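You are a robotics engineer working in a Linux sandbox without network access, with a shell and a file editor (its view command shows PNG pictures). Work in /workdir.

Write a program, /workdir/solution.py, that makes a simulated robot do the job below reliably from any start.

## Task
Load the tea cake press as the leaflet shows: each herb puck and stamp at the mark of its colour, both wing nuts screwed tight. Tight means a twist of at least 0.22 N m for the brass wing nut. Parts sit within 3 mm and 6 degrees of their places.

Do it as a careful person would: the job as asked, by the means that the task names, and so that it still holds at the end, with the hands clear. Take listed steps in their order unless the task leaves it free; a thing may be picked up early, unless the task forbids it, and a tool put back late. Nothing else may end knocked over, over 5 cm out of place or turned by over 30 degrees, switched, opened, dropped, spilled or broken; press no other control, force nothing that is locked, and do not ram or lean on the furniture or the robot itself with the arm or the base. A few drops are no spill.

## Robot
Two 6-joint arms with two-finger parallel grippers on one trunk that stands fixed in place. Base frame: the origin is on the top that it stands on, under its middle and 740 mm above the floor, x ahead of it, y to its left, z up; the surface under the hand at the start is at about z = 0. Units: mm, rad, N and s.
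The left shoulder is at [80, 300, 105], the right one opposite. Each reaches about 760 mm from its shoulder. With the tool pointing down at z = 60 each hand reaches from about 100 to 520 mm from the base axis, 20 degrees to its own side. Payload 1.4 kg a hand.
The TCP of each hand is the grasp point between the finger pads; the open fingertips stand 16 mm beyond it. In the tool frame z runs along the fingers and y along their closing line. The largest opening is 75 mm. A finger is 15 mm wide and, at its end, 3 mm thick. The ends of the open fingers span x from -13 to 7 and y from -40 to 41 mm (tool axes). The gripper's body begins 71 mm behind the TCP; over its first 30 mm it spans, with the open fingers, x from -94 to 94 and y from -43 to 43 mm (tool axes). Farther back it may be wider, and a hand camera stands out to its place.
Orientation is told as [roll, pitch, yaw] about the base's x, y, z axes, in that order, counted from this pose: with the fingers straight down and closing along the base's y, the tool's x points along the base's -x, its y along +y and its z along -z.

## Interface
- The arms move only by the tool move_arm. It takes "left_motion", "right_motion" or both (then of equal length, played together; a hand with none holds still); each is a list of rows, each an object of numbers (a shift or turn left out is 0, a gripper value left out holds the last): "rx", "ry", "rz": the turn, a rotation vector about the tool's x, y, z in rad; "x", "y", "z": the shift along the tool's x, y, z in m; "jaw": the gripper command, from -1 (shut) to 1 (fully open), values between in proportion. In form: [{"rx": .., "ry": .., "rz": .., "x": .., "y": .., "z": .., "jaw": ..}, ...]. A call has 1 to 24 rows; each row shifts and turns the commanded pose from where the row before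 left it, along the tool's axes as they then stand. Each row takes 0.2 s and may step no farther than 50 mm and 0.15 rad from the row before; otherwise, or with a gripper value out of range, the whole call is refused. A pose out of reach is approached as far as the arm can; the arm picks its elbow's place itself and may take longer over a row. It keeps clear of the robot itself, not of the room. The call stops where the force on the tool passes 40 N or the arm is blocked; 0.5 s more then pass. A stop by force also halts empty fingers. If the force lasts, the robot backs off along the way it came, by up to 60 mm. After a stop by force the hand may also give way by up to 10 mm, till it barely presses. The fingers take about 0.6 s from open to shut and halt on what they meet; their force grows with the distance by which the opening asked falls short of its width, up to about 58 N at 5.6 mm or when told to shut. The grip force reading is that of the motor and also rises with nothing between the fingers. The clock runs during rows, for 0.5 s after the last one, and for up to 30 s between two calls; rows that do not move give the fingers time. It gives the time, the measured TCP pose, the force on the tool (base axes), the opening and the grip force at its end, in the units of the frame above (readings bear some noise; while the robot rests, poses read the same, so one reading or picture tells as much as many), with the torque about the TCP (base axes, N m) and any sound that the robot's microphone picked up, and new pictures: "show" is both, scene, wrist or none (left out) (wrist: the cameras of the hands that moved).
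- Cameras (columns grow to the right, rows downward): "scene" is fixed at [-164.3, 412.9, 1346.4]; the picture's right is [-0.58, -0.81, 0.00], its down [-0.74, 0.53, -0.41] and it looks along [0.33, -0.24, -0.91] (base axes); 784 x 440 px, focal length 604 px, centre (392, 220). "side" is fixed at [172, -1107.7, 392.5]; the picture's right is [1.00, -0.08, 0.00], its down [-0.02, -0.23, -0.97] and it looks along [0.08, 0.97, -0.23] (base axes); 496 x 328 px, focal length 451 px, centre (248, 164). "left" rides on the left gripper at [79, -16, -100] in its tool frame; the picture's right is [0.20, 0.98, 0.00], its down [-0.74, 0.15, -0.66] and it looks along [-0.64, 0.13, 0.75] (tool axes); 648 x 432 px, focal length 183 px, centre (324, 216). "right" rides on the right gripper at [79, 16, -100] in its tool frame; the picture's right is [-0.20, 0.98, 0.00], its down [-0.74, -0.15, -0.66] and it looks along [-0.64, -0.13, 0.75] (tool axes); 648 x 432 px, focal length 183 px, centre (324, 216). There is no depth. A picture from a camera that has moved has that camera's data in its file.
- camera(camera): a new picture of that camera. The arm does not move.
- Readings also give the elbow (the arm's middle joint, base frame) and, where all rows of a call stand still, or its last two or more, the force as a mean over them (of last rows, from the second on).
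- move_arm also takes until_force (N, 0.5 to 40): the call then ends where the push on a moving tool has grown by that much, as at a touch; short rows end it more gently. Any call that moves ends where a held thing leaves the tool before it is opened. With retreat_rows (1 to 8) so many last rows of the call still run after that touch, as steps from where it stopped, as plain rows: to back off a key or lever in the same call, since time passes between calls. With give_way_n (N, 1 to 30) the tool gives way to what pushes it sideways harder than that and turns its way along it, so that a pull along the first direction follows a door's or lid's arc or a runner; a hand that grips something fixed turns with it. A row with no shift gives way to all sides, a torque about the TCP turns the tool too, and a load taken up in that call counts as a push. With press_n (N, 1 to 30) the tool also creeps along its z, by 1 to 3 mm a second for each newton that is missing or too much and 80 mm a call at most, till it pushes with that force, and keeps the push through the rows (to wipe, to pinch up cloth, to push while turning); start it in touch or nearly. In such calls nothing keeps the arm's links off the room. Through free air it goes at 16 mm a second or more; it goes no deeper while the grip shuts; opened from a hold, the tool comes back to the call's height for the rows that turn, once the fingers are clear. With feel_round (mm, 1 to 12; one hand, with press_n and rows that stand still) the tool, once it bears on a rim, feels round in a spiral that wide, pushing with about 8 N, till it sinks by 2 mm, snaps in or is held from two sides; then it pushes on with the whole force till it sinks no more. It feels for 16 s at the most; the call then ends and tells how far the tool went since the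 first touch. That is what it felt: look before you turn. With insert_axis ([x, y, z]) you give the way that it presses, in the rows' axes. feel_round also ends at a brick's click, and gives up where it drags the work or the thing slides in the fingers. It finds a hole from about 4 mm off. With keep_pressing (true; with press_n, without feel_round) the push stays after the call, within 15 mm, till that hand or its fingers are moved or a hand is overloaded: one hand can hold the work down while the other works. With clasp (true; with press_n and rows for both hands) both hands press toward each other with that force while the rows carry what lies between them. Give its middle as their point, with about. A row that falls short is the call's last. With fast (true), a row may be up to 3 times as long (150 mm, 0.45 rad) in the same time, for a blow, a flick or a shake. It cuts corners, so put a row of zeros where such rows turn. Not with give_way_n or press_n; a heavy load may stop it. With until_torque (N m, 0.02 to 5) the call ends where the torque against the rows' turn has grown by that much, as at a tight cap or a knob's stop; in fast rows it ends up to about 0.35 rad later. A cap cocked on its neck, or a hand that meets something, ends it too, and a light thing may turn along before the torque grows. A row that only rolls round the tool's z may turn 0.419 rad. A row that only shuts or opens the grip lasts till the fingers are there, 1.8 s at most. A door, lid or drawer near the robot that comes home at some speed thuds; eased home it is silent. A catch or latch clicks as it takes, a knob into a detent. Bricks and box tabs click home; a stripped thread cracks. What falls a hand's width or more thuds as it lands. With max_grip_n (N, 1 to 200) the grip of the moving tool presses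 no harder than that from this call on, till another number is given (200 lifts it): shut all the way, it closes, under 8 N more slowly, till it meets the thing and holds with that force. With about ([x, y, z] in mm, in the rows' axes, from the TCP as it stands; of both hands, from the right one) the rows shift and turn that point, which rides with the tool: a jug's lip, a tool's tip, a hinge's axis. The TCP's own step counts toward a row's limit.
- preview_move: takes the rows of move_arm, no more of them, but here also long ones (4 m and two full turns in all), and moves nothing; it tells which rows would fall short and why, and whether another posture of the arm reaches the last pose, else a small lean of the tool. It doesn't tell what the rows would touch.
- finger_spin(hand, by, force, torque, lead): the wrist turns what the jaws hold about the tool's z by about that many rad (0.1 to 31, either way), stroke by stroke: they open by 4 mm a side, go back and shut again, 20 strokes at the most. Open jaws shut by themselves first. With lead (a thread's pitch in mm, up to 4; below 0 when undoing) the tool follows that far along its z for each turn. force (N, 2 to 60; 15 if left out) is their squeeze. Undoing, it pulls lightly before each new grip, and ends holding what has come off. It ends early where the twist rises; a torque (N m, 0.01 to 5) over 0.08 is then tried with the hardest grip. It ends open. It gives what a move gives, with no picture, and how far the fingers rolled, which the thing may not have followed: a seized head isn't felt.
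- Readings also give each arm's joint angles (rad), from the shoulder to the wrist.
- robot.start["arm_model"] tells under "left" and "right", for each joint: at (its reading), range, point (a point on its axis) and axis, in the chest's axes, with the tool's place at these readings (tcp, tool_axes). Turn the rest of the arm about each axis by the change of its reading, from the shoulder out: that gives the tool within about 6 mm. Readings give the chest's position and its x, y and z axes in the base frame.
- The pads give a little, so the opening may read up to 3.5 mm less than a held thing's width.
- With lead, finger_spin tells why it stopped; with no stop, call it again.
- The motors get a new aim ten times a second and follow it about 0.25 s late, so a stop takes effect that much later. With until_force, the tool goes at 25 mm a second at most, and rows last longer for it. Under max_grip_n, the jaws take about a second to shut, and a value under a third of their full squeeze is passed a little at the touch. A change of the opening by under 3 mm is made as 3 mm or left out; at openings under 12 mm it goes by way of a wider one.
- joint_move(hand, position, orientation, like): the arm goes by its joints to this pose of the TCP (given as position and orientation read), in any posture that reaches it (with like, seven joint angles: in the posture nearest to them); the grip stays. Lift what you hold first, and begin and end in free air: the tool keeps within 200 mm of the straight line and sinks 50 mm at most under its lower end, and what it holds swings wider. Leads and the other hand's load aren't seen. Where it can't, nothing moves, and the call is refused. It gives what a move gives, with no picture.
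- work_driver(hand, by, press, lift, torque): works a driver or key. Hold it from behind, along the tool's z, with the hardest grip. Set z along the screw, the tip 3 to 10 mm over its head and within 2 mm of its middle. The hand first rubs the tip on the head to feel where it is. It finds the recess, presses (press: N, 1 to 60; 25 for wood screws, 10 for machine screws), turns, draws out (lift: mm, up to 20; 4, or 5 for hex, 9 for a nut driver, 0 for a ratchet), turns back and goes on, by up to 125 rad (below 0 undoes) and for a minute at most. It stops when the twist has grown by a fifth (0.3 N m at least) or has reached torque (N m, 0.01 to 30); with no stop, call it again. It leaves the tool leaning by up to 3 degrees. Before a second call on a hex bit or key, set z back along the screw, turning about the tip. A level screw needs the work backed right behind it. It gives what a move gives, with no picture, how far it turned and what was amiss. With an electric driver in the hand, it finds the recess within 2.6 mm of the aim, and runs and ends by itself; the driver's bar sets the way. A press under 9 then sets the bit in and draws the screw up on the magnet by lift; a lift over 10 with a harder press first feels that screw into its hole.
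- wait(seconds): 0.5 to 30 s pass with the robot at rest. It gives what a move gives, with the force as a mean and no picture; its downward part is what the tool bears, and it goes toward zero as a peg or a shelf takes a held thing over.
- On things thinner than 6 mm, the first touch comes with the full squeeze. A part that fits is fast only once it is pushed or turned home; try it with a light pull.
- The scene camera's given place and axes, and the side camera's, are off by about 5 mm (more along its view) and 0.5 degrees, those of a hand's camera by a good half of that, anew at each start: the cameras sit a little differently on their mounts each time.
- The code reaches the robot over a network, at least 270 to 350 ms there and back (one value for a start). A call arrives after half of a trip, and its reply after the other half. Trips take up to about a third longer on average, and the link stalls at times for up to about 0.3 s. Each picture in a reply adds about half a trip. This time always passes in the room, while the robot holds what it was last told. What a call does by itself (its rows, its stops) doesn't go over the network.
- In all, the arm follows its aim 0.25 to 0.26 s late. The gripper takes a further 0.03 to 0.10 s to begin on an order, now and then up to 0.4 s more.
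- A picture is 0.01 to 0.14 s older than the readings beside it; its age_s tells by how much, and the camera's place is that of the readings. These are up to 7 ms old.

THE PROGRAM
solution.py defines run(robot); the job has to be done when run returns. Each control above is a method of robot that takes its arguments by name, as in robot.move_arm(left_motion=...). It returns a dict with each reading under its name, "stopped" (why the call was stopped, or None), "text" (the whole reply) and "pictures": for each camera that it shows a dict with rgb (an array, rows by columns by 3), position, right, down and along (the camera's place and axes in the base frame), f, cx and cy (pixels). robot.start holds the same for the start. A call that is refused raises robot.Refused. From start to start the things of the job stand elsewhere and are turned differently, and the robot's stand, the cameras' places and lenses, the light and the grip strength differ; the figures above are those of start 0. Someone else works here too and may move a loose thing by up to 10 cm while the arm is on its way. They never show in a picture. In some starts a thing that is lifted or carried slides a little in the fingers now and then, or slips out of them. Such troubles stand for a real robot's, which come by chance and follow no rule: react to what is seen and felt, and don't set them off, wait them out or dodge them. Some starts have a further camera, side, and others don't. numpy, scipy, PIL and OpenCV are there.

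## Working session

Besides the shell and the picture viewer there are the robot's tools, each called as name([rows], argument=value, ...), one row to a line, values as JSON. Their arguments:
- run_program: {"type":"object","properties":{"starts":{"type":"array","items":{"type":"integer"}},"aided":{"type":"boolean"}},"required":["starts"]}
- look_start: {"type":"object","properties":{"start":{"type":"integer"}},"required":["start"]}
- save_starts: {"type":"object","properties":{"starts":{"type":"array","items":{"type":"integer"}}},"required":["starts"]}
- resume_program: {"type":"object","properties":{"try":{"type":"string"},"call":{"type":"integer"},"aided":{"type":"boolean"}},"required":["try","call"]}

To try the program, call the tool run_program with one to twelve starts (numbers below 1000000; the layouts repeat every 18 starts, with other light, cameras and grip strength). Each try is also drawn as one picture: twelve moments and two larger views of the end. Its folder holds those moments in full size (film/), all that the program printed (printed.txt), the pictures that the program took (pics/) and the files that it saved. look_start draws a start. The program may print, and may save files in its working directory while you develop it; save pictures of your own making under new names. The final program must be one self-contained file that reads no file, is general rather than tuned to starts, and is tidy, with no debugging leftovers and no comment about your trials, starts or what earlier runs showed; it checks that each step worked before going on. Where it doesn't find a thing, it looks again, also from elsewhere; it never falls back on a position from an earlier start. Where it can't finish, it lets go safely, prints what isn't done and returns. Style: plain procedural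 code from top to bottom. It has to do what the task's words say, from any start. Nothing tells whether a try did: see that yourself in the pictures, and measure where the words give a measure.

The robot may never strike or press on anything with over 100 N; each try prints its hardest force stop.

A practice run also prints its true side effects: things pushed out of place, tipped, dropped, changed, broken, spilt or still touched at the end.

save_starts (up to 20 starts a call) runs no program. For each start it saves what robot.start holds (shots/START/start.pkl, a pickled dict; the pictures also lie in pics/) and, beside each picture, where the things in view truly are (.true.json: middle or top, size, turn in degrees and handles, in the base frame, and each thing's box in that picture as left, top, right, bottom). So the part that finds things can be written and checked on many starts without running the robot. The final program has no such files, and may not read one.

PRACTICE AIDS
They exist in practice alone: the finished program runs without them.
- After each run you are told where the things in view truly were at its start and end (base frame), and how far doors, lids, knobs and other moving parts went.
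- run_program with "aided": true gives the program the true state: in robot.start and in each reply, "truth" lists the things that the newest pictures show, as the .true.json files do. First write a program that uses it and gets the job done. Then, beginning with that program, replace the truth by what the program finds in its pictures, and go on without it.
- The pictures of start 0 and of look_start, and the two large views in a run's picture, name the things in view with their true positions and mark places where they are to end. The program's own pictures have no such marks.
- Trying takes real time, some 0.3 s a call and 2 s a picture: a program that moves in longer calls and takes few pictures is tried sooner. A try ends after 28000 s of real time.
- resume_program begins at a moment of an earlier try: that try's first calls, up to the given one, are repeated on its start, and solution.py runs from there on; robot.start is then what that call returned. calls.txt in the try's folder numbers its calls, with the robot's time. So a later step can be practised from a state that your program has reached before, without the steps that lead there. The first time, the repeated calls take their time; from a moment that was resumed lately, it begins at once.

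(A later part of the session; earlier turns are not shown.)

run_program(starts=[227,245,212,213,214,215,216,217,218,219,220,221])

```text
start 227: the program ran to its end; ended at 927 s after 417 calls; force stops 0; side effects: none; picture: runs/036_start227/film.png
truly, at the start (base frame, mm): press bed middle [171.0, 103.0, 59.0], turned 179.0 degrees; mould ring middle [208.0, 464.0, 25.0], turned -101.0 degrees; hawthorn puck middle [247.0, 287.0, 16.0], turned -101.0 degrees; red stamp middle [286.0, -140.0, 27.0], turned -98.0 degrees; mould ring middle [202.0, 400.0, 25.0], turned 154.0 degrees; chrysanthemum puck middle [278.0, 450.0, 16.0], turned -101.0 degrees; yellow stamp middle [304.0, -202.0, 27.0], turned 108.0 degrees; mould ring middle [177.0, 300.0, 25.0], turned -101.0 degrees; mint puck middle [262.0, 369.0, 16.0], turned -101.0 degrees; green stamp middle [306.0, -44.0, 27.0], turned -18.0 degrees; press beam middle [323.0, 357.0, 15.0], turned -101.0 degrees; black collar middle [156.0, -145.0, 15.0], turned -50.0 degrees; black collar middle [245.0, -234.0, 15.0], turned -67.0 degrees; brass wing nut middle [202.0, -83.0, 20.0], turned -139.0 degrees; brass wing nut middle [144.0, -269.0, 14.0], turned 36.0 degrees; press leaflet middle [503.0, -133.0, 133.0], turned -91.0 degrees
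truly, at the end (base frame, mm): press bed middle [171.0, 103.0, 59.0], turned 179.0 degrees; mould ring middle [117.0, 104.0, 35.0], turned -151.0 degrees; hawthorn puck middle [226.0, 103.0, 32.0], turned -98.0 degrees; red stamp middle [226.0, 102.0, 59.0], turned -26.0 degrees; mould ring middle [226.0, 102.0, 35.0], turned -38.0 degrees; chrysanthemum puck middle [173.0, 103.0, 32.0], turned 160.0 degrees; yellow stamp middle [172.0, 103.0, 59.0], turned 60.0 degrees; mould ring middle [172.0, 103.0, 35.0], turned 98.0 degrees; mint puck middle [119.0, 104.0, 32.0], turned 175.0 degrees; green stamp middle [118.0, 103.0, 58.0], turned 41.0 degrees; press beam middle [172.0, 103.0, 85.0], turned 178.0 degrees; black collar middle [273.0, 100.0, 99.0], turned 37.0 degrees; black collar middle [70.0, 106.0, 98.0], turned -100.0 degrees; brass wing nut middle [273.0, 101.0, 118.0], turned -6.0 degrees; brass wing nut middle [69.0, 106.0, 117.0], turned 158.0 degrees; mould board middle [251.0, 371.0, 6.0], turned -101.0 degrees
The press is loaded and both wing nuts are tight.
calls 417 pics 144 real 1042 s cpu 59 clock 926.5

start 245: the program ran to its end; ended at 964 s after 442 calls; force stops 0; side effects: none; picture: runs/036_start245/film.png
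truly, at the start (base frame, mm): press bed middle [171.0, 103.0, 59.0], turned 179.0 degrees; mould ring middle [208.0, 464.0, 25.0], turned -101.0 degrees; hawthorn puck middle [247.0, 287.0, 16.0], turned -101.0 degrees; red stamp middle [286.0, -140.0, 27.0], turned -98.0 degrees; mould ring middle [202.0, 400.0, 25.0], turned 154.0 degrees; chrysanthemum puck middle [278.0, 450.0, 16.0], turned -101.0 degrees; yellow stamp middle [304.0, -202.0, 27.0], turned 108.0 degrees; mould ring middle [177.0, 300.0, 25.0], turned -101.0 degrees; mint puck middle [262.0, 369.0, 16.0], turned -101.0 degrees; green stamp middle [306.0, -44.0, 27.0], turned -18.0 degrees; press beam middle [323.0, 357.0, 15.0], turned -101.0 degrees; black collar middle [156.0, -145.0, 15.0], turned -50.0 degrees; black collar middle [245.0, -234.0, 15.0], turned -67.0 degrees; brass wing nut middle [202.0, -83.0, 20.0], turned -139.0 degrees; brass wing nut middle [144.0, -269.0, 14.0], turned 36.0 degrees; press leaflet middle [503.0, -133.0, 133.0], turned -91.0 degrees
truly, at the end (base frame, mm): press bed middle [171.0, 103.0, 59.0], turned 179.0 degrees; mould ring middle [118.0, 104.0, 35.0], turned -105.0 degrees; red stamp middle [225.0, 102.0, 59.0], turned -167.0 degrees; mould ring middle [172.0, 103.0, 35.0], turned -48.0 degrees; chrysanthemum puck middle [173.0, 103.0, 32.0], turned 165.0 degrees; yellow stamp middle [172.0, 103.0, 59.0], turned -91.0 degrees; mould ring middle [225.0, 102.0, 35.0], turned 117.0 degrees; mint puck middle [118.0, 104.0, 32.0], turned 180.0 degrees; green stamp middle [118.0, 104.0, 58.0], turned 43.0 degrees; press beam middle [170.0, 103.0, 85.0], turned 178.0 degrees; black collar middle [273.0, 100.0, 99.0], turned 39.0 degrees; black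 collar middle [69.0, 106.0, 98.0], turned -68.0 degrees; brass wing nut middle [273.0, 101.0, 118.0], turned 10.0 degrees; brass wing nut middle [69.0, 106.0, 117.0], turned 142.0 degrees; mould board middle [251.0, 371.0, 6.0], turned -101.0 degrees; stamp board middle [237.0, -134.0, 6.0], turned -98.0 degrees
Mishap at 103 s: the ring is not where or how it was.
The press is loaded and both wing nuts are tight.
calls 442 pics 152 real 1104 s cpu 62 clock 964.2

start 212: the program ran to its end; ended at 970 s after 416 calls; force stops 0; side effects: none; picture: runs/036_start212/film.png
truly, at the start (base frame, mm): press bed middle [235.0, 133.0, 59.0], turned 95.0 degrees; mould ring middle [189.0, 543.0, 25.0], turned 19.0 degrees; hawthorn puck middle [300.0, 374.0, 16.0], turned -76.0 degrees; red stamp middle [279.0, -196.0, 27.0], turned -140.0 degrees; mould ring middle [212.0, 438.0, 25.0], turned -76.0 degrees; chrysanthemum puck middle [261.0, 536.0, 16.0], turned -76.0 degrees; yellow stamp middle [295.0, -261.0, 27.0], turned 155.0 degrees; mould ring middle [231.0, 358.0, 25.0], turned -76.0 degrees; mint puck middle [265.0, 475.0, 16.0], turned -6.0 degrees; green stamp middle [305.0, -56.0, 27.0], turned -45.0 degrees; press beam middle [341.0, 470.0, 15.0], turned -76.0 degrees; black collar middle [172.0, -159.0, 15.0], turned 149.0 degrees; black collar middle [173.0, -203.0, 15.0], turned 120.0 degrees; brass wing nut middle [231.0, -34.0, 20.0], turned -56.0 degrees; brass wing nut middle [228.0, -225.0, 20.0], turned 95.0 degrees; mould board middle [270.0, 452.0, 6.0], turned -76.0 degrees
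truly, at the end (base frame, mm): press bed middle [235.0, 133.0, 59.0], turned 95.0 degrees; mould ring middle [234.0, 134.0, 35.0], turned 11.0 degrees; hawthorn puck middle [239.0, 79.0, 32.0], turned 174.0 degrees; red stamp middle [239.0, 79.0, 59.0], turned -1.0 degrees; mould ring middle [239.0, 79.0, 35.0], turned -84.0 degrees; yellow stamp middle [234.0, 134.0, 59.0], turned -145.0 degrees; mould ring middle [230.0, 187.0, 35.0], turned 178.0 degrees; green stamp middle [230.0, 188.0, 58.0], turned -114.0 degrees; press beam middle [235.0, 133.0, 85.0], turned 95.0 degrees; black collar middle [242.0, 31.0, 99.0], turned -136.0 degrees; black collar middle [225.0, 234.0, 98.0], turned -128.0 degrees; brass wing nut middle [226.0, 235.0, 117.0], turned -133.0 degrees; brass wing nut middle [243.0, 31.0, 118.0], turned -102.0 degrees; mould board middle [270.0, 452.0, 6.0], turned -76.0 degrees; stamp board middle [248.0, -153.0, 6.0], turned -88.0 degrees
The press is loaded and both wing nuts are tight.
calls 416 pics 147 real 1085 s cpu 59 clock 970.2

start 213: the program ran to its end; ended at 278 s after 321 calls; force stops 0; side effects: none; picture: runs/036_start213/film.png
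truly, at the start (base frame, mm): press bed middle [279.0, 154.0, 59.0], turned 26.0 degrees; mould ring middle [234.0, 530.0, 25.0], turned -59.0 degrees; hawthorn puck middle [296.0, 335.0, 16.0], turned -85.0 degrees; red stamp middle [315.0, -167.0, 27.0], turned -153.0 degrees; mould ring middle [234.0, 422.0, 25.0], turned -89.0 degrees; chrysanthemum puck middle [302.0, 491.0, 16.0], turned -176.0 degrees; yellow stamp middle [362.0, -216.0, 27.0], turned -79.0 degrees; mould ring middle [233.0, 364.0, 25.0], turned 3.0 degrees; mint puck middle [305.0, 424.0, 16.0], turned -89.0 degrees; green stamp middle [295.0, -108.0, 27.0], turned -36.0 degrees; press beam middle [367.0, 425.0, 15.0], turned -89.0 degrees; black collar middle [298.0, -217.0, 15.0], turned 99.0 degrees; black collar middle [213.0, -149.0, 15.0], turned -23.0 degrees; brass wing nut middle [241.0, -66.0, 20.0], turned -169.0 degrees; brass wing nut middle [254.0, -238.0, 20.0], turned 127.0 degrees; mould board middle [294.0, 424.0, 6.0], turned -89.0 degrees
truly, at the end (base frame, mm): press bed middle [279.0, 154.0, 59.0], turned 26.0 degrees; mould ring middle [279.0, 154.0, 35.0], turned -123.0 degrees; hawthorn puck middle [296.0, 335.0, 16.0], turned -85.0 degrees; red stamp middle [315.0, -167.0, 27.0], turned -153.0 degrees; mould ring middle [119.0, 324.0, 17.0], turned -119.0 degrees; chrysanthemum puck middle [302.0, 491.0, 16.0], turned -176.0 degrees; yellow stamp middle [362.0, -216.0, 27.0], turned -79.0 degrees; mould ring middle [231.0, 130.0, 35.0], turned -105.0 degrees; mint puck middle [305.0, 424.0, 16.0], turned -89.0 degrees; green stamp middle [295.0, -108.0, 27.0], turned -36.0 degrees; press beam middle [367.0, 425.0, 15.0], turned -89.0 degrees; black collar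 middle [298.0, -217.0, 15.0], turned 99.0 degrees; black collar middle [213.0, -149.0, 15.0], turned -23.0 degrees; brass wing nut middle [241.0, -66.0, 20.0], turned -169.0 degrees; brass wing nut middle [254.0, -238.0, 20.0], turned 127.0 degrees; mould board middle [294.0, 424.0, 6.0], turned -89.0 degrees
Mishap at 68 s: the ring slipped out of the fingers.
Mishap at 114 s: the ring slipped out of the fingers.
Stopped: the ring lies where it cannot be gripped. Not done: placing ring 3, placing puck 1, placing puck 2, placing puck 3, placing stamp 1, placing stamp 2, placing stamp 3, placing beam 1, placing collar 1, placing collar 2, screwing on nut 1, screwing on nut 2, tightening nut 2 to 0.25 N m, tightening nut 1 to 0.45 N m, tightening nut 2 to 0.45 N m, tightening nut 1 to 0.45 N m.
calls 321 pics 43 real 305 s cpu 51 clock 278.3

start 214: the program ran to its end; ended at 917 s after 407 calls; force stops 0; side effects: none; picture: runs/036_start214/film.png
truly, at the start (base frame, mm): press bed middle [215.0, 135.0, 59.0], turned 142.0 degrees; mould ring middle [178.0, 521.0, 25.0], turned -24.0 degrees; hawthorn puck middle [262.0, 337.0, 16.0], turned -86.0 degrees; red stamp middle [246.0, -219.0, 27.0], turned 93.0 degrees; mould ring middle [186.0, 415.0, 25.0], turned -86.0 degrees; chrysanthemum puck middle [251.0, 503.0, 16.0], turned -86.0 degrees; yellow stamp middle [315.0, -271.0, 27.0], turned -179.0 degrees; mould ring middle [192.0, 332.0, 25.0], turned -86.0 degrees; mint puck middle [263.0, 447.0, 16.0], turned -28.0 degrees; green stamp middle [291.0, -88.0, 27.0], turned -90.0 degrees; press beam middle [319.0, 424.0, 15.0], turned -86.0 degrees; black collar middle [214.0, -129.0, 15.0], turned 171.0 degrees; black collar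 middle [160.0, -224.0, 15.0], turned -33.0 degrees; brass wing nut middle [174.0, -74.0, 20.0], turned 55.0 degrees; brass wing nut middle [207.0, -287.0, 20.0], turned -20.0 degrees; press leaflet middle [525.0, -104.0, 133.0], turned -76.0 degrees
truly, at the end (base frame, mm): press bed middle [215.0, 135.0, 59.0], turned 142.0 degrees; mould ring middle [172.0, 169.0, 35.0], turned -105.0 degrees; hawthorn puck middle [258.0, 102.0, 32.0], turned -139.0 degrees; red stamp middle [257.0, 101.0, 59.0], turned -104.0 degrees; mould ring middle [215.0, 135.0, 35.0], turned 67.0 degrees; chrysanthemum puck middle [215.0, 136.0, 32.0], turned 176.0 degrees; yellow stamp middle [215.0, 135.0, 59.0], turned -120.0 degrees; mould ring middle [257.0, 101.0, 35.0], turned 83.0 degrees; mint puck middle [172.0, 168.0, 32.0], turned -106.0 degrees; green stamp middle [172.0, 168.0, 58.0], turned 174.0 degrees; press beam middle [214.0, 135.0, 84.0], turned 142.0 degrees; black collar middle [134.0, 197.0, 98.0], turned -173.0 degrees; black collar middle [294.0, 71.0, 99.0], turned 28.0 degrees; brass wing nut middle [134.0, 198.0, 117.0], turned -18.0 degrees; brass wing nut middle [295.0, 72.0, 118.0], turned 66.0 degrees; mould board middle [246.0, 419.0, 6.0], turned -86.0 degrees
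Mishap at 98 s: the ring is not where or how it was.
The press is loaded and both wing nuts are tight.
calls 407 pics 146 real 1090 s cpu 52 clock 917.2

start 215: the program ran to its end; ended at 891 s after 389 calls; force stops 0; side effects: none; picture: runs/036_start215/film.png
truly, at the start (base frame, mm): press bed middle [228.0, 106.0, 59.0], turned -32.0 degrees; mould ring middle [279.0, 479.0, 25.0], turned -101.0 degrees; hawthorn puck middle [333.0, 327.0, 16.0], turned 177.0 degrees; red stamp middle [344.0, -265.0, 27.0], turned -107.0 degrees; mould ring middle [263.0, 398.0, 25.0], turned -101.0 degrees; chrysanthemum puck middle [339.0, 480.0, 16.0], turned -77.0 degrees; yellow stamp middle [291.0, -342.0, 27.0], turned 142.0 degrees; mould ring middle [259.0, 327.0, 25.0], turned -66.0 degrees; mint puck middle [333.0, 384.0, 16.0], turned -101.0 degrees; green stamp middle [358.0, -212.0, 27.0], turned -35.0 degrees; press beam middle [394.0, 372.0, 15.0], turned -101.0 degrees; black collar middle [281.0, -201.0, 15.0], turned 28.0 degrees; black collar middle [408.0, -308.0, 7.0], turned -31.0 degrees; brass wing nut middle [265.0, -142.0, 20.0], turned 159.0 degrees; brass wing nut middle [192.0, -333.0, 20.0], turned 46.0 degrees; stamp board middle [296.0, -250.0, 6.0], turned -107.0 degrees
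truly, at the end (base frame, mm): press bed middle [229.0, 106.0, 59.0], turned -32.0 degrees; mould ring middle [275.0, 78.0, 35.0], turned -151.0 degrees; hawthorn puck middle [184.0, 134.0, 32.0], turned 165.0 degrees; red stamp middle [183.0, 135.0, 59.0], turned -79.0 degrees; mould ring middle [229.0, 107.0, 35.0], turned 164.0 degrees; yellow stamp middle [229.0, 106.0, 59.0], turned -29.0 degrees; mould ring middle [183.0, 135.0, 35.0], turned -170.0 degrees; mint puck middle [275.0, 78.0, 32.0], turned -152.0 degrees; green stamp middle [275.0, 78.0, 58.0], turned 115.0 degrees; press beam middle [229.0, 107.0, 85.0], turned 148.0 degrees; black collar middle [143.0, 160.0, 99.0], turned 11.0 degrees; black collar middle [316.0, 53.0, 98.0], turned 32.0 degrees; brass wing nut middle [142.0, 160.0, 118.0], turned 157.0 degrees; brass wing nut middle [315.0, 53.0, 117.0], turned 5.0 degrees; mould board middle [322.0, 386.0, 6.0], turned -101.0 degrees; stamp board middle [296.0, -250.0, 6.0], turned -107.0 degrees
The press is loaded and both wing nuts are tight.
calls 389 pics 142 real 1016 s cpu 49 clock 890.5

start 216: the program ran to its end; ended at 908 s after 406 calls; force stops 0; side effects: none; picture: runs/036_start216/film.png
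truly, at the start (base frame, mm): press bed middle [353.0, 119.0, 59.0], turned -90.0 degrees; mould ring middle [229.0, 506.0, 25.0], turned -81.0 degrees; hawthorn puck middle [342.0, 371.0, 16.0], turned -169.0 degrees; red stamp middle [293.0, -208.0, 27.0], turned -10.0 degrees; mould ring middle [243.0, 424.0, 25.0], turned -81.0 degrees; chrysanthemum puck middle [308.0, 547.0, 16.0], turned 18.0 degrees; yellow stamp middle [378.0, -227.0, 27.0], turned 128.0 degrees; mould ring middle [256.0, 342.0, 25.0], turned -81.0 degrees; mint puck middle [299.0, 442.0, 16.0], turned 111.0 degrees; green stamp middle [361.0, -90.0, 27.0], turned -62.0 degrees; press beam middle [374.0, 446.0, 15.0], turned -81.0 degrees; black collar middle [381.0, -161.0, 15.0], turned 104.0 degrees; black collar middle [278.0, -69.0, 15.0], turned -57.0 degrees; brass wing nut middle [219.0, -58.0, 20.0], turned -159.0 degrees; brass wing nut middle [243.0, -262.0, 20.0], turned 103.0 degrees; stamp board middle [300.0, -171.0, 6.0], turned -86.0 degrees
truly, at the end (base frame, mm): press bed middle [353.0, 119.0, 59.0], turned -90.0 degrees; mould ring middle [353.0, 66.0, 35.0], turned -64.0 degrees; hawthorn puck middle [354.0, 174.0, 32.0], turned 141.0 degrees; red stamp middle [353.0, 174.0, 59.0], turned 157.0 degrees; mould ring middle [352.0, 120.0, 35.0], turned -166.0 degrees; chrysanthemum puck middle [353.0, 121.0, 32.0], turned -61.0 degrees; yellow stamp middle [353.0, 120.0, 59.0], turned 148.0 degrees; mould ring middle [353.0, 174.0, 35.0], turned -131.0 degrees; mint puck middle [353.0, 67.0, 32.0], turned 128.0 degrees; green stamp middle [353.0, 66.0, 58.0], turned -15.0 degrees; press beam middle [352.0, 119.0, 85.0], turned 89.0 degrees; black collar middle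 [352.0, 18.0, 98.0], turned 170.0 degrees; black collar middle [354.0, 221.0, 99.0], turned 10.0 degrees; brass wing nut middle [352.0, 17.0, 117.0], turned 22.0 degrees; brass wing nut middle [353.0, 221.0, 118.0], turned -160.0 degrees; mould board middle [302.0, 434.0, 6.0], turned -81.0 degrees
Mishap at 191 s: the right arm cannot reach there.
The press is loaded and both wing nuts are tight.
calls 406 pics 150 real 1069 s cpu 60 clock 908.3

start 217: the program ran to its end; ended at 847 s after 380 calls; force stops 0; side effects: none; picture: runs/036_start217/film.png
truly, at the start (base frame, mm): press bed middle [317.0, 130.0, 59.0], turned -160.0 degrees; mould ring middle [298.0, 506.0, 25.0], turned -114.0 degrees; hawthorn puck middle [304.0, 339.0, 16.0], turned 67.0 degrees; red stamp middle [366.0, -141.0, 27.0], turned 35.0 degrees; mould ring middle [265.0, 430.0, 25.0], turned -114.0 degrees; chrysanthemum puck middle [363.0, 477.0, 16.0], turned -114.0 degrees; yellow stamp middle [398.0, -237.0, 27.0], turned -37.0 degrees; mould ring middle [231.0, 354.0, 25.0], turned -114.0 degrees; mint puck middle [330.0, 402.0, 16.0], turned -114.0 degrees; green stamp middle [366.0, -80.0, 27.0], turned -145.0 degrees; press beam middle [386.0, 376.0, 15.0], turned -114.0 degrees; black collar middle [220.0, -98.0, 15.0], turned 153.0 degrees; black collar middle [313.0, -162.0, 15.0], turned 63.0 degrees; brass wing nut middle [276.0, -81.0, 20.0], turned 73.0 degrees; brass wing nut middle [327.0, -228.0, 20.0], turned 169.0 degrees; mould board middle [320.0, 406.0, 6.0], turned -114.0 degrees
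truly, at the end (base frame, mm): press bed middle [317.0, 130.0, 59.0], turned -160.0 degrees; mould ring middle [267.0, 112.0, 35.0], turned -135.0 degrees; hawthorn puck middle [369.0, 149.0, 32.0], turned 77.0 degrees; red stamp middle [369.0, 149.0, 59.0], turned 88.0 degrees; mould ring middle [318.0, 130.0, 35.0], turned 92.0 degrees; chrysanthemum puck middle [317.0, 130.0, 32.0], turned 175.0 degrees; yellow stamp middle [318.0, 130.0, 59.0], turned 9.0 degrees; mould ring middle [369.0, 149.0, 35.0], turned 117.0 degrees; mint puck middle [266.0, 111.0, 32.0], turned -170.0 degrees; green stamp middle [267.0, 112.0, 58.0], turned -120.0 degrees; press beam middle [317.0, 130.0, 85.0], turned -161.0 degrees; black collar middle [413.0, 164.0, 99.0], turned 129.0 degrees; black collar middle [221.0, 96.0, 98.0], turned 65.0 degrees; brass wing nut middle [221.0, 96.0, 117.0], turned -5.0 degrees; brass wing nut middle [413.0, 165.0, 118.0], turned 27.0 degrees; mould board middle [320.0, 406.0, 6.0], turned -114.0 degrees
The press is loaded and both wing nuts are tight.
calls 380 pics 140 real 984 s cpu 49 clock 846.8

start 218: the program ran to its end; ended at 924 s after 403 calls; force stops 0; side effects: none; picture: runs/036_start218/film.png
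truly, at the start (base frame, mm): press bed middle [257.0, 182.0, 59.0], turned 135.0 degrees; mould ring middle [242.0, 566.0, 25.0], turned 9.0 degrees; hawthorn puck middle [318.0, 437.0, 16.0], turned -169.0 degrees; red stamp middle [319.0, -144.0, 27.0], turned -20.0 degrees; mould ring middle [236.0, 495.0, 25.0], turned -83.0 degrees; chrysanthemum puck middle [296.0, 586.0, 16.0], turned -83.0 degrees; yellow stamp middle [338.0, -222.0, 27.0], turned -95.0 degrees; mould ring middle [246.0, 412.0, 25.0], turned -83.0 degrees; mint puck middle [314.0, 513.0, 16.0], turned -34.0 degrees; green stamp middle [364.0, -67.0, 27.0], turned 142.0 degrees; press beam middle [368.0, 511.0, 15.0], turned -83.0 degrees; black collar middle [292.0, -92.0, 15.0], turned 70.0 degrees; black collar middle [209.0, -164.0, 15.0], turned 155.0 degrees; brass wing nut middle [263.0, -44.0, 20.0], turned 175.0 degrees; brass wing nut middle [264.0, -235.0, 20.0], turned 39.0 degrees; mould board middle [296.0, 502.0, 6.0], turned -83.0 degrees
truly, at the end (base frame, mm): press bed middle [257.0, 182.0, 59.0], turned 135.0 degrees; mould ring middle [219.0, 220.0, 35.0], turned -93.0 degrees; hawthorn puck middle [295.0, 142.0, 32.0], turned 119.0 degrees; red stamp middle [296.0, 142.0, 59.0], turned -2.0 degrees; mould ring middle [257.0, 181.0, 35.0], turned -57.0 degrees; chrysanthemum puck middle [257.0, 180.0, 32.0], turned -167.0 degrees; yellow stamp middle [258.0, 181.0, 59.0], turned -45.0 degrees; mould ring middle [296.0, 143.0, 35.0], turned -37.0 degrees; mint puck middle [220.0, 220.0, 32.0], turned -103.0 degrees; green stamp middle [219.0, 220.0, 58.0], turned 55.0 degrees; press beam middle [257.0, 183.0, 85.0], turned 134.0 degrees; black collar middle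 [328.0, 109.0, 99.0], turned 105.0 degrees; black collar middle [185.0, 254.0, 98.0], turned -90.0 degrees; brass wing nut middle [185.0, 254.0, 117.0], turned 56.0 degrees; brass wing nut middle [329.0, 109.0, 118.0], turned -169.0 degrees; mould board middle [296.0, 502.0, 6.0], turned -83.0 degrees
The press is loaded and both wing nuts are tight.
calls 403 pics 148 real 1084 s cpu 53 clock 923.5

start 219: the program ran to its end; ended at 1058 s after 489 calls; force stops 0; side effects: none; picture: runs/036_start219/film.png
truly, at the start (base frame, mm): press bed middle [279.0, 140.0, 59.0], turned -3.0 degrees; mould ring middle [234.0, 441.0, 25.0], turned -90.0 degrees; hawthorn puck middle [305.0, 275.0, 16.0], turned -90.0 degrees; red stamp middle [367.0, -192.0, 27.0], turned -95.0 degrees; mould ring middle [234.0, 358.0, 25.0], turned -90.0 degrees; chrysanthemum puck middle [307.0, 460.0, 16.0], turned 160.0 degrees; yellow stamp middle [311.0, -324.0, 27.0], turned 49.0 degrees; mould ring middle [234.0, 275.0, 25.0], turned -90.0 degrees; mint puck middle [307.0, 367.0, 16.0], turned 77.0 degrees; green stamp middle [341.0, -138.0, 27.0], turned -90.0 degrees; press beam middle [367.0, 358.0, 15.0], turned -90.0 degrees; black collar middle [277.0, -213.0, 15.0], turned -128.0 degrees; black collar middle [404.0, -239.0, 7.0], turned 180.0 degrees; brass wing nut middle [283.0, -105.0, 20.0], turned 150.0 degrees; brass wing nut middle [236.0, -307.0, 20.0], turned 102.0 degrees; mould board middle [294.0, 358.0, 6.0], turned -90.0 degrees
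truly, at the end (base frame, mm): press bed middle [279.0, 140.0, 59.0], turned -3.0 degrees; mould ring middle [334.0, 138.0, 35.0], turned -123.0 degrees; red stamp middle [226.0, 144.0, 59.0], turned -65.0 degrees; mould ring middle [226.0, 143.0, 35.0], turned -148.0 degrees; chrysanthemum puck middle [279.0, 141.0, 32.0], turned 59.0 degrees; yellow stamp middle [279.0, 140.0, 59.0], turned 118.0 degrees; mould ring middle [279.0, 140.0, 35.0], turned -129.0 degrees; mint puck middle [333.0, 138.0, 32.0], turned 61.0 degrees; green stamp middle [334.0, 138.0, 58.0], turned -58.0 degrees; press beam middle [280.0, 140.0, 85.0], turned 177.0 degrees; black collar middle [178.0, 147.0, 99.0], turned -104.0 degrees; black collar middle [381.0, 135.0, 98.0], turned -114.0 degrees; brass wing nut middle [381.0, 134.0, 117.0], turned 41.0 degrees; brass wing nut middle [178.0, 146.0, 118.0], turned -12.0 degrees; mould board middle [294.0, 358.0, 6.0], turned -90.0 degrees; stamp board middle [291.0, -218.0, 6.0], turned -90.0 degrees
Mishap at 719 s: the nut is not where or how it was.
Mishap at 741 s: the nut slipped out of the fingers.
Mishap at 770 s: the nut slipped out of the fingers.
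The press is loaded and both wing nuts are tight.
calls 489 pics 177 real 1202 s cpu 90 clock 1057.8

start 220: the program ran to its end; ended at 984 s after 428 calls; force stops 0; side effects: none; picture: runs/036_start220/film.png
truly, at the start (base frame, mm): press bed middle [333.0, 181.0, 59.0], turned 79.0 degrees; mould ring middle [243.0, 550.0, 25.0], turned -74.0 degrees; hawthorn puck middle [357.0, 410.0, 16.0], turned -74.0 degrees; red stamp middle [346.0, -130.0, 27.0], turned -178.0 degrees; mould ring middle [267.0, 486.0, 25.0], turned -173.0 degrees; chrysanthemum puck middle [320.0, 544.0, 16.0], turned 98.0 degrees; yellow stamp middle [325.0, -227.0, 27.0], turned -31.0 degrees; mould ring middle [289.0, 390.0, 25.0], turned -74.0 degrees; mint puck middle [338.0, 480.0, 16.0], turned 72.0 degrees; green stamp middle [374.0, -58.0, 27.0], turned 7.0 degrees; press beam middle [393.0, 507.0, 15.0], turned -74.0 degrees; black collar middle [262.0, -127.0, 15.0], turned -91.0 degrees; black collar middle [274.0, -184.0, 15.0], turned -37.0 degrees; brass wing nut middle [282.0, -62.0, 20.0], turned -160.0 degrees; brass wing nut middle [226.0, -259.0, 20.0], turned 120.0 degrees; mould board middle [323.0, 487.0, 6.0], turned -74.0 degrees
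truly, at the end (base frame, mm): press bed middle [333.0, 181.0, 59.0], turned 79.0 degrees; mould ring middle [342.0, 233.0, 35.0], turned 139.0 degrees; hawthorn puck middle [323.0, 127.0, 32.0], turned 161.0 degrees; red stamp middle [323.0, 127.0, 59.0], turned -98.0 degrees; mould ring middle [333.0, 180.0, 35.0], turned 152.0 degrees; chrysanthemum puck middle [333.0, 180.0, 32.0], turned 25.0 degrees; yellow stamp middle [333.0, 180.0, 59.0], turned 66.0 degrees; mould ring middle [323.0, 128.0, 35.0], turned -26.0 degrees; green stamp middle [342.0, 233.0, 58.0], turned 91.0 degrees; press beam middle [332.0, 182.0, 84.0], turned 79.0 degrees; black collar middle [314.0, 80.0, 99.0], turned -84.0 degrees; black collar middle [351.0, 281.0, 98.0], turned -113.0 degrees; brass wing nut middle [314.0, 80.0, 118.0], turned 68.0 degrees; brass wing nut middle [352.0, 281.0, 117.0], turned -156.0 degrees; mould board middle [323.0, 487.0, 6.0], turned -74.0 degrees; stamp board middle [301.0, -155.0, 6.0], turned -91.0 degrees
Mishap at 30 s: the ring is not where or how it was.
Mishap at 219 s: the left arm was stopped on its way (out of reach).
The press is loaded and both wing nuts are tight.
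calls 428 pics 158 real 1106 s cpu 58 clock 984.1

start 221: the program ran to its end; ended at 946 s after 419 calls; force stops 0; side effects: none; picture: runs/036_start221/film.png
truly, at the start (base frame, mm): press bed middle [234.0, 87.0, 59.0], turned 159.0 degrees; mould ring middle [281.0, 481.0, 25.0], turned -105.0 degrees; hawthorn puck middle [324.0, 324.0, 16.0], turned 78.0 degrees; red stamp middle [309.0, -235.0, 27.0], turned 26.0 degrees; mould ring middle [259.0, 401.0, 25.0], turned -105.0 degrees; chrysanthemum puck middle [342.0, 469.0, 16.0], turned 85.0 degrees; yellow stamp middle [346.0, -286.0, 27.0], turned -83.0 degrees; mould ring middle [237.0, 321.0, 25.0], turned -105.0 degrees; mint puck middle [327.0, 382.0, 16.0], turned -105.0 degrees; green stamp middle [303.0, -134.0, 27.0], turned -57.0 degrees; press beam middle [387.0, 366.0, 15.0], turned -105.0 degrees; black collar middle [215.0, -196.0, 15.0], turned 96.0 degrees; black collar middle [362.0, -232.0, 15.0], turned -86.0 degrees; brass wing nut middle [236.0, -106.0, 20.0], turned -5.0 degrees; brass wing nut middle [284.0, -292.0, 20.0], turned 15.0 degrees; mould board middle [317.0, 385.0, 6.0], turned -105.0 degrees
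truly, at the end (base frame, mm): press bed middle [234.0, 87.0, 59.0], turned 159.0 degrees; mould ring middle [234.0, 87.0, 35.0], turned 56.0 degrees; hawthorn puck middle [284.0, 69.0, 32.0], turned 94.0 degrees; red stamp middle [284.0, 69.0, 59.0], turned 178.0 degrees; mould ring middle [284.0, 68.0, 35.0], turned 73.0 degrees; chrysanthemum puck middle [235.0, 87.0, 32.0], turned 5.0 degrees; yellow stamp middle [235.0, 86.0, 59.0], turned -112.0 degrees; mould ring middle [184.0, 107.0, 35.0], turned -134.0 degrees; mint puck middle [184.0, 106.0, 32.0], turned -174.0 degrees; green stamp middle [184.0, 106.0, 58.0], turned -59.0 degrees; press beam middle [233.0, 87.0, 84.0], turned 159.0 degrees; black collar middle [328.0, 50.0, 99.0], turned -114.0 degrees; black collar middle [139.0, 123.0, 98.0], turned -118.0 degrees; brass wing nut middle [139.0, 124.0, 117.0], turned 164.0 degrees; brass wing nut middle [329.0, 50.0, 118.0], turned -93.0 degrees; mould board middle [317.0, 385.0, 6.0], turned -105.0 degrees
The press is loaded and both wing nuts are tight.
calls 419 pics 146 real 1077 s cpu 55 clock 945.5
```

```bash
cd /workdir && grep -v "landmark\|preview" runs/036_start213/trace.txt | cut -c1-200 | sed -n 1,175p
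```

```text
0 STEP finding the parts 0.00
0 mount left 0.95 [-2.1 -0.6 -0.6 | -0.1 -0.1 0.1]
0 mount right 0.93 [-1.3 2.6 6.1 | -0.1 0.1 -0.2]
1 > move_arm left 8  [234.4 300.2 169.8] F [0.6 0.6 1.3] Mz -0.03 gap 75.00 0.10 
2 > move_arm right 7  [235.5 -298.7 170.8] F [1.7 -0.2 0.9] Mz 0.02 gap 75.00 0.00 
4 > move_arm left 9  [288.5 425.4 171.8] F [-1.6 -0.9 -1.5] Mz 0.02 gap 75.00 0.10 
4 mount left 0.92 [-0.0 0.0 0.0 | -0.0 -0.0 0.0]
4 candidate ring None 0.95 1.00 1.00 [232.8 361.6 5.6] True True
4 candidate puck red 0.95 0.91 1.00 [295.7 333.4 7.1] True True
4 candidate puck green 0.92 0.89 1.00 [303.2 422.4 7.2] True True
4 candidate puck yellow 0.83 0.88 1.00 [299.2 488.6 8.5] True True
4 candidate ring None 0.83 1.00 1.00 [232.4 420.3 5.4] True True
4 candidate beam None 0.74 1.00 1.00 [364.7 425.7 7.4] True True
4 candidate ring None 0.71 1.00 1.00 [231.6 526.8 6.9] True True
4 candidate ring None 0.31 1.00 1.00 [294.6 417.9 7.9] False False
4 candidate ring None 0.31 1.00 1.00 [286.2 340.3 7.0] False False
4 candidate beam None 0.29 0.69 0.98 [347.7 423.2 8.1] False False
4 candidate puck green 0.29 0.73 1.00 [304.7 425.1 7.3] False False
4 candidate ring None 0.26 0.82 1.00 [285.7 478.6 7.8] False False
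4 candidate nut None 0.26 1.00 1.00 [302.6 482.5 8.2] False True
4 candidate nut None 0.25 1.00 1.00 [292.3 487.8 8.1] False True
4 candidate nut None 0.21 1.00 1.00 [298.7 489.3 8.0] False True
4 candidate collar None 0.20 0.95 1.00 [243.5 546.6 8.0] False True
5 > move_arm right 9  [297.9 -152.2 171.3] F [-2.6 -1.0 -1.5] Mz -0.01 gap 75.00 0.10 
5 mount right 0.91 [0.0 0.0 0.1 | -0.0 -0.0 -0.0]
5 candidate collar None 0.86 1.00 1.00 [302.9 -216.8 7.0] True True
5 candidate stamp green 0.82 0.77 1.00 [298.3 -107.5 7.7] True True
5 candidate stamp yellow 0.79 0.94 1.00 [366.7 -214.5 7.9] True True
5 candidate collar None 0.78 1.00 1.00 [217.5 -150.2 7.2] True True
5 candidate stamp red 0.75 0.72 1.00 [319.8 -166.3 8.0] True True
5 candidate nut None 0.75 1.00 1.00 [243.8 -67.4 7.8] True True
5 candidate nut None 0.72 1.00 1.00 [259.5 -237.9 7.6] True True
5 candidate nut None 0.24 0.87 0.98 [281.5 97.9 17.2] False False
5 candidate nut None 0.23 0.83 0.97 [299.4 106.1 18.0] False False
6 > move_arm left 15  [285.0 148.4 172.3] F [-2.1 0.0 -1.6] Mz 0.00 gap 75.00 0.10 
6 mount left 0.85 [0.1 0.0 -0.0 | 0.0 -0.0 -0.0]
6 STEP placing ring 1 23.90
7 plans 0.35
8 > move_arm left 21  [232.4 369.1 82.0] F [-1.1 0.3 0.5] Mz -0.02 gap 64.00 0.10 
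8 part ring None 0.80 1.00 1.00 [-0.2 1.0 1.7 | 0.3 0.1 1.1]
8 part ring None 0.69 1.00 0.90 [-0.0 2.2 0.5 | -0.0 -0.1 -2.2]
8 part puck red 0.94 0.91 1.00 [0.3 0.5 -0.4 | 0.3 0.5 -0.8]
9 > move_arm left 2  [231.0 371.5 61.9] F [-0.6 0.1 1.5] Mz -0.04 gap 64.00 0.10 
9 part ring None 0.70 0.95 1.00 [-0.1 0.0 0.1 | -0.2 -0.1 0.5]
9 part ring None 0.76 1.00 0.86 [-0.0 -0.1 0.4 | -0.2 -0.2 0.1]
9 part puck red 0.94 0.90 1.00 [-0.0 0.2 -0.1 | -0.3 0.4 -1.9]
10 > move_arm left 2  [230.6 371.6 41.5] F [0.4 -0.3 1.7] Mz 0.04 gap 64.00 0.10 
11 > move_arm left 1 {'max_grip_n': 35} [230.8 371.2 40.9] F [0.7 0.6 0.2] Mz -0.01 gap 44.20 34.00 
11 gripped ring 44.20 [0.5 -0.4 0.2 | 0.3 0.3 -0.0]
12 > move_arm left 2  [231.2 371.6 60.0] F [0.0 -0.4 -2.8] Mz 0.03 gap 44.00 33.50 
14 > move_arm right 18  [184.6 -467.2 171.5] F [0.5 -0.8 1.1] Mz -0.01 gap 75.00 0.00 
15 > move_arm left 21  [228.9 121.7 71.8] F [-0.2 0.2 0.1] Mz 0.04 gap 44.00 33.60 
15 held ring 0.66 0.55 0.85 [-0.4 0.2 -0.1 | 0.1 -0.1 0.0]
15 ERR [-0.9 -0.0 19.2 | 0.2 -0.2 0.1]
16 > move_arm left 2  [230.1 121.5 63.2] F [-0.1 -0.4 -0.8] Mz 0.02 gap 44.00 33.60 
16 held ring 0.63 0.49 0.85 [-0.3 0.2 -0.2 | 0.1 -0.2 0.0]
16 ERR [0.3 0.5 10.1 | 0.1 0.0 -0.2]
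17 > move_arm left 3 {'until_force': 12} [229.6 121.1 52.0] F [3.1 -2.0 6.4] Mz 0.03 gap 44.00 33.40 
17 held ring 0.55 0.55 0.59 [-0.4 0.1 -0.1 | -0.0 -0.3 0.1]
17 ERR [-0.2 0.4 -0.5 | 0.1 0.0 -0.1]
17 inserted 0.43 -0.50 [0.0 0.0 0.0]
18 > move_arm left 1  [229.2 121.5 50.2] F [1.1 -1.4 -0.7] Mz -0.01 gap 52.10 0.10 
19 > move_arm left 3  [229.4 121.8 81.7] F [0.2 -1.1 -0.8] Mz -0.01 gap 52.10 0.10 
19 sits ring 0.72 0.72 [0.6 -1.1 -0.8 | -0.3 -0.2 -0.0]
19 STEP placing ring 2 52.30
20 plans 0.36
21 > move_arm left 22  [229.5 429.2 83.7] F [0.6 0.4 0.5] Mz 0.03 gap 63.10 0.10 
21 part ring None 0.73 1.00 1.00 [0.1 -2.2 0.8 | -0.2 0.1 1.2]
21 part puck red 0.93 0.90 1.00 [-0.2 -0.8 -0.1 | 0.6 0.9 2.3]
21 part puck yellow 0.87 0.89 1.00 [-0.0 0.5 -1.0 | -0.6 0.2 -0.1]
22 > move_arm left 2  [230.9 430.0 63.8] F [-0.5 0.2 1.1] Mz -0.01 gap 63.10 0.10 
22 part ring None 0.65 0.87 1.00 [-0.1 -0.2 0.4 | -0.2 -0.0 0.8]
22 part puck red 0.94 0.89 1.00 [-0.2 0.0 0.4 | 0.3 1.1 1.1]
22 part puck yellow 0.76 0.92 1.00 [0.0 0.1 -0.1 | -0.2 0.2 0.3]
23 > move_arm left 2  [229.9 428.9 41.0] F [-1.9 -1.5 -0.8] Mz -0.06 gap 63.10 0.10 
24 > move_arm left 1  [231.0 429.6 41.8] F [1.5 1.0 -1.0] Mz 0.04 gap 63.10 0.00 
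25 > move_arm left 1 {'max_grip_n': 35} [231.4 430.0 41.7] F [0.0 0.3 -0.1] Mz -0.04 gap 44.40 33.90 
25 gripped ring 44.40 [-1.0 -0.2 0.4 | -0.2 0.0 -0.2]
26 > move_arm left 2  [231.3 430.2 61.7] F [3.5 1.9 -1.8] Mz -0.01 gap 44.40 34.00 
27 > move_arm left 17  [295.9 320.4 105.5] F [2.2 0.2 0.4] Mz -0.03 gap 21.30 0.00 stopped in row 8 (left hand): the held thing left the tool; the commanded pose is now the measured one
27 MISHAP the ring slipped out of the fingers
28 > move_arm left 3  [295.2 320.7 165.2] F [-2.4 0.2 -1.4] Mz -0.02 gap 0.00 26.90 
28 plans 0.37
29 > move_arm left 13  [229.8 536.6 86.0] F [-0.5 0.5 1.3] Mz 0.00 gap 64.00 0.20 
29 part ring None 0.71 0.99 1.00 [-0.8 1.1 0.3 | 0.2 0.2 1.3]
29 part puck yellow 0.85 0.96 1.00 [-0.8 0.8 0.1 | 0.2 0.4 -0.8]
29 part puck green 0.91 0.84 1.00 [-0.8 1.1 -0.6 | 0.4 0.8 1.7]
30 > move_arm left 2  [228.2 538.3 65.2] F [1.1 0.2 0.1] Mz 0.01 gap 64.00 0.00 
30 part ring None 0.70 0.81 1.00 [-0.6 0.6 -0.0 | 0.3 -0.2 -1.1]
30 part puck yellow 0.83 0.97 1.00 [-0.6 0.5 -0.1 | -0.1 0.3 -0.2]
30 part puck green 0.94 0.82 1.00 [-0.5 0.5 0.1 | 0.2 1.2 1.2]
31 > move_arm left 2  [227.4 539.4 44.0] F [-0.8 -0.7 2.0] Mz 0.01 gap 64.00 0.10 
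32 > move_arm left 1 {'max_grip_n': 35} [227.6 539.4 43.6] F [-1.1 -1.3 0.2] Mz 0.06 gap 44.20 33.70 
32 gripped ring 44.20 [0.4 -0.3 0.5 | 0.0 0.4 -0.1]
33 > move_arm left 2  [228.2 539.3 62.5] F [-1.0 -1.2 -3.0] Mz -0.02 gap 44.20 33.90 
34 > move_arm left 22  [277.4 147.5 70.5] F [0.3 -0.2 -1.2] Mz 0.01 gap 44.20 34.00 
34 held ring 0.71 0.45 0.83 [0.5 0.0 0.3 | -0.1 0.1 0.0]
34 ERR [-0.6 -0.8 20.1 | 0.1 0.2 -0.1]
35 > move_arm left 2  [278.1 148.2 60.6] F [-0.1 -0.8 -1.4] Mz 0.03 gap 44.20 33.70 
35 held ring 0.75 0.50 0.79 [0.6 0.1 0.3 | -0.1 0.1 0.0]
35 ERR [-0.1 0.1 10.2 | 0.1 0.1 0.0]
36 > move_arm left 3 {'until_force': 12} [278.0 147.9 50.1] F [3.1 -1.0 7.7] Mz -0.02 gap 44.20 33.30 
36 held ring 0.70 0.52 0.67 [0.5 0.0 0.4 | -0.2 -0.0 -0.1]
36 ERR [0.0 0.3 0.2 | -0.1 -0.2 0.0]
36 inserted 0.30 0.17 [0.0 0.0 0.0]
37 > move_arm left 1  [277.1 149.0 48.6] F [0.4 -1.0 0.6] Mz 0.00 gap 52.10 0.10 
38 > move_arm left 3  [277.4 148.7 79.2] F [0.3 -0.1 -1.0] Mz 0.00 gap 52.10 0.00 
38 sits ring 0.65 0.74 [0.4 0.1 -0.4 | -0.1 0.0 0.0]
38 STEP placing ring 3 91.60
39 > move_arm left 11  [266.5 319.6 171.1] F [0.2 0.4 -0.6] Mz 0.00 gap 75.00 0.10 
39 part puck red 0.94 0.89 1.00 [0.6 0.8 -0.2 | -0.1 0.0 0.8]
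39 part puck green 0.93 0.91 1.00 [1.6 -0.4 -0.3 | -0.5 -0.0 -0.1]
39 candidate ring tilted by 90 degrees None 0.54 1.00 1.00 [238.8 352.6 8.7] True True
39 candidate ring None 0.31 0.99 0.90 [286.2 413.0 7.7] False False
39 candidate ring None 0.29 1.00 0.90 [281.2 332.3 7.7] False False
39 candidate ring None 0.27 0.78 0.89 [289.7 467.0 7.8] False False
39 candidate ring tilted by 90 degrees None 0.32 1.00 1.00 [209.7 370.5 7.8] True False
39 candidate ring None 0.23 1.00 0.88 [478.6 108.0 1.4] True False
41 stand up ring tilted by 90 degrees -9.10 (0.62, 0)
42 > move_arm left 9  [245.2 350.8 91.6] F [-0.4 1.2 -0.3] Mz 0.01 gap 64.00 0.00 
42 part ring tilted by 90 degrees None 0.59 1.00 1.00 [0.4 1.0 0.2 | 0.2 -0.3 0.0]
42 form {'ring': np.float64(0.12)}
42 part puck red 0.94 0.95 1.00 [-0.0 -0.0 0.1 | 0.0 -0.2 0.6]
43 > move_arm left 2  [242.8 353.0 73.2] F [3.5 -0.5 -0.9] Mz 0.02 gap 64.00 0.20 
43 part ring tilted by 90 degrees None 0.53 0.96 1.00 [-0.1 0.2 0.3 | 0.3 0.1 -0.3]
43 form {'ring': np.float64(0.11)}
43 part puck red 0.93 0.98 1.00 [0.0 0.1 0.1 | 0.3 -0.4 0.5]
44 > move_arm left 4  [243.9 352.7 38.6] F [-0.2 0.0 1.3] Mz 0.02 gap 64.00 0.00 
45 > move_arm left 1 {'max_grip_n': 35} [243.9 352.9 38.6] F [-2.0 0.6 0.0] Mz 0.01 gap 44.20 34.30 
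45 gripped ring tilted by 90 degrees 44.20 [0.2 -0.4 -0.6 | 0.1 -0.1 -0.0]
46 > move_arm left 2  [246.1 352.7 54.5] F [-0.5 -0.3 -4.3] Mz 0.01 gap 44.20 34.00 
51 > move_arm left 23  [231.0 369.8 149.9] F [-1.7 0.7 -1.8] Mz -0.06 gap 1.10 0.00 stopped in row 19 (left hand): the held thing left the tool; the commanded pose is now the measured one
51 MISHAP the ring slipped out of the fingers
52 > move_arm left 1  [231.6 369.8 174.9] F [-0.9 0.6 -2.9] Mz 0.00 gap 0.00 43.80 
53 > move_arm left 9  [221.1 389.1 171.9] F [0.5 -0.6 -0.8] Mz 0.07 gap 75.00 0.00 
53 part puck red 0.91 0.90 1.00 [-0.4 -0.2 -0.4 | -0.3 0.2 -0.1]
53 part puck green 0.90 0.92 1.00 [-0.3 -0.3 -0.4 | -0.4 0.1 -0.6]
53 candidate ring None 0.39 1.00 0.90 [279.1 338.6 7.5] False True
53 candidate ring None 0.28 1.00 0.90 [286.3 415.5 6.6] False True
53 candidate ring None 0.20 0.94 0.86 [310.1 509.7 8.3] False True
54 > move_arm left 7  [189.9 460.0 173.6] F [-1.1 -0.9 -0.8] Mz 0.06 gap 75.00 0.10 
54 part puck yellow 0.82 0.93 0.58 [0.5 -1.2 -0.2 | -0.2 0.1 0.2]
54 part puck green 0.91 0.88 1.00 [-0.1 -0.4 -0.1 | -0.3 0.3 -1.3]
54 candidate ring None 0.34 1.00 0.90 [279.9 343.5 7.4] False True
54 candidate ring None 0.33 0.97 0.91 [282.3 422.4 7.7] False True
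54 candidate ring None 0.27 1.00 0.64 [283.8 478.3 8.1] False True
55 > move_arm left 11  [237.6 320.5 172.0] F [1.8 0.1 0.9] Mz -0.01 gap 75.00 0.10 
55 part puck red 0.95 0.89 1.00 [0.4 0.2 -0.4 | -0.4 0.2 0.6]
55 part puck green 0.93 0.95 0.78 [0.2 0.9 0.2 | -0.4 -0.2 -0.4]
55 candidate ring None 0.34 1.00 0.53 [116.0 322.7 -0.3] True True
55 candidate ring None 0.26 0.83 0.93 [286.8 468.0 8.0] False True
55 candidate ring None 0.26 0.85 0.91 [276.0 333.3 7.7] False True
55 candidate ring None 0.25 1.00 0.77 [285.3 411.0 7.9] False True
55 candidate ring tilted by 90 degrees None 0.25 0.97 1.00 [333.6 309.6 6.8] True True
56 > move_arm right 21  [246.0 -78.4 173.4] F [-1.8 -0.7 -1.0] Mz -0.04 gap 75.00 0.00 
56 part stamp red 0.81 0.95 1.00 [0.3 -0.2 -0.6 | -0.6 -0.4 -1.3]
56 part stamp green 0.82 0.91 1.00 [0.2 -0.3 -0.0 | -1.1 -1.1 -1.2]
56 part collar None 0.79 1.00 1.00 [0.1 -0.2 -0.5 | -0.4 -0.3 0.6]
56 part nut None 0.65 0.89 1.00 [-0.2 -0.1 -0.2 | 0.1 0.1 0.5]
56 candidate ring tilted by 90 degrees None 0.35 0.90 1.00 [218.7 -155.4 7.9] False True
56 candidate ring None 0.20 0.90 0.63 [369.6 -225.1 8.0] False True
57 > move_arm left 11  [239.2 497.6 173.8] F [-2.2 -1.8 -1.9] Mz 0.00 gap 75.00 0.00 
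57 part puck yellow 0.83 0.92 1.00 [1.0 -0.2 0.2 | -0.3 -0.2 0.3]
57 part puck green 0.93 0.86 1.00 [0.1 -1.2 0.2 | -0.0 0.0 -1.1]
57 candidate ring None 0.28 0.94 0.89 [288.2 427.7 7.8] False True
57 candidate ring None 0.26 0.79 0.89 [284.5 480.6 7.5] False True
57 candidate ring None 0.21 1.00 0.86 [345.0 336.0 9.1] False True
58 > move_arm right 9  [247.2 -219.1 172.7] F [1.3 1.4 1.2] Mz -0.01 gap 75.00 0.00 
58 part stamp red 0.79 0.95 1.00 [-0.4 0.8 -0.6 | 0.9 -0.2 -0.5]
58 part stamp yellow 0.59 0.95 1.00 [-0.1 0.2 -0.2 | -0.2 1.2 0.1]
58 part collar None 0.79 1.00 1.00 [-0.0 0.4 -0.9 | 0.1 -0.6 0.1]
58 part collar None 0.84 1.00 1.00 [-0.9 0.9 -0.2 | 0.6 0.2 -0.2]
58 part nut None 0.69 0.98 1.00 [-0.5 -0.7 -0.4 | -1.0 -0.2 0.4]
58 candidate ring None 0.27 0.98 0.73 [342.7 -213.0 8.3] False True
58 candidate ring None 0.22 1.00 0.72 [304.4 -174.3 7.7] False True
```

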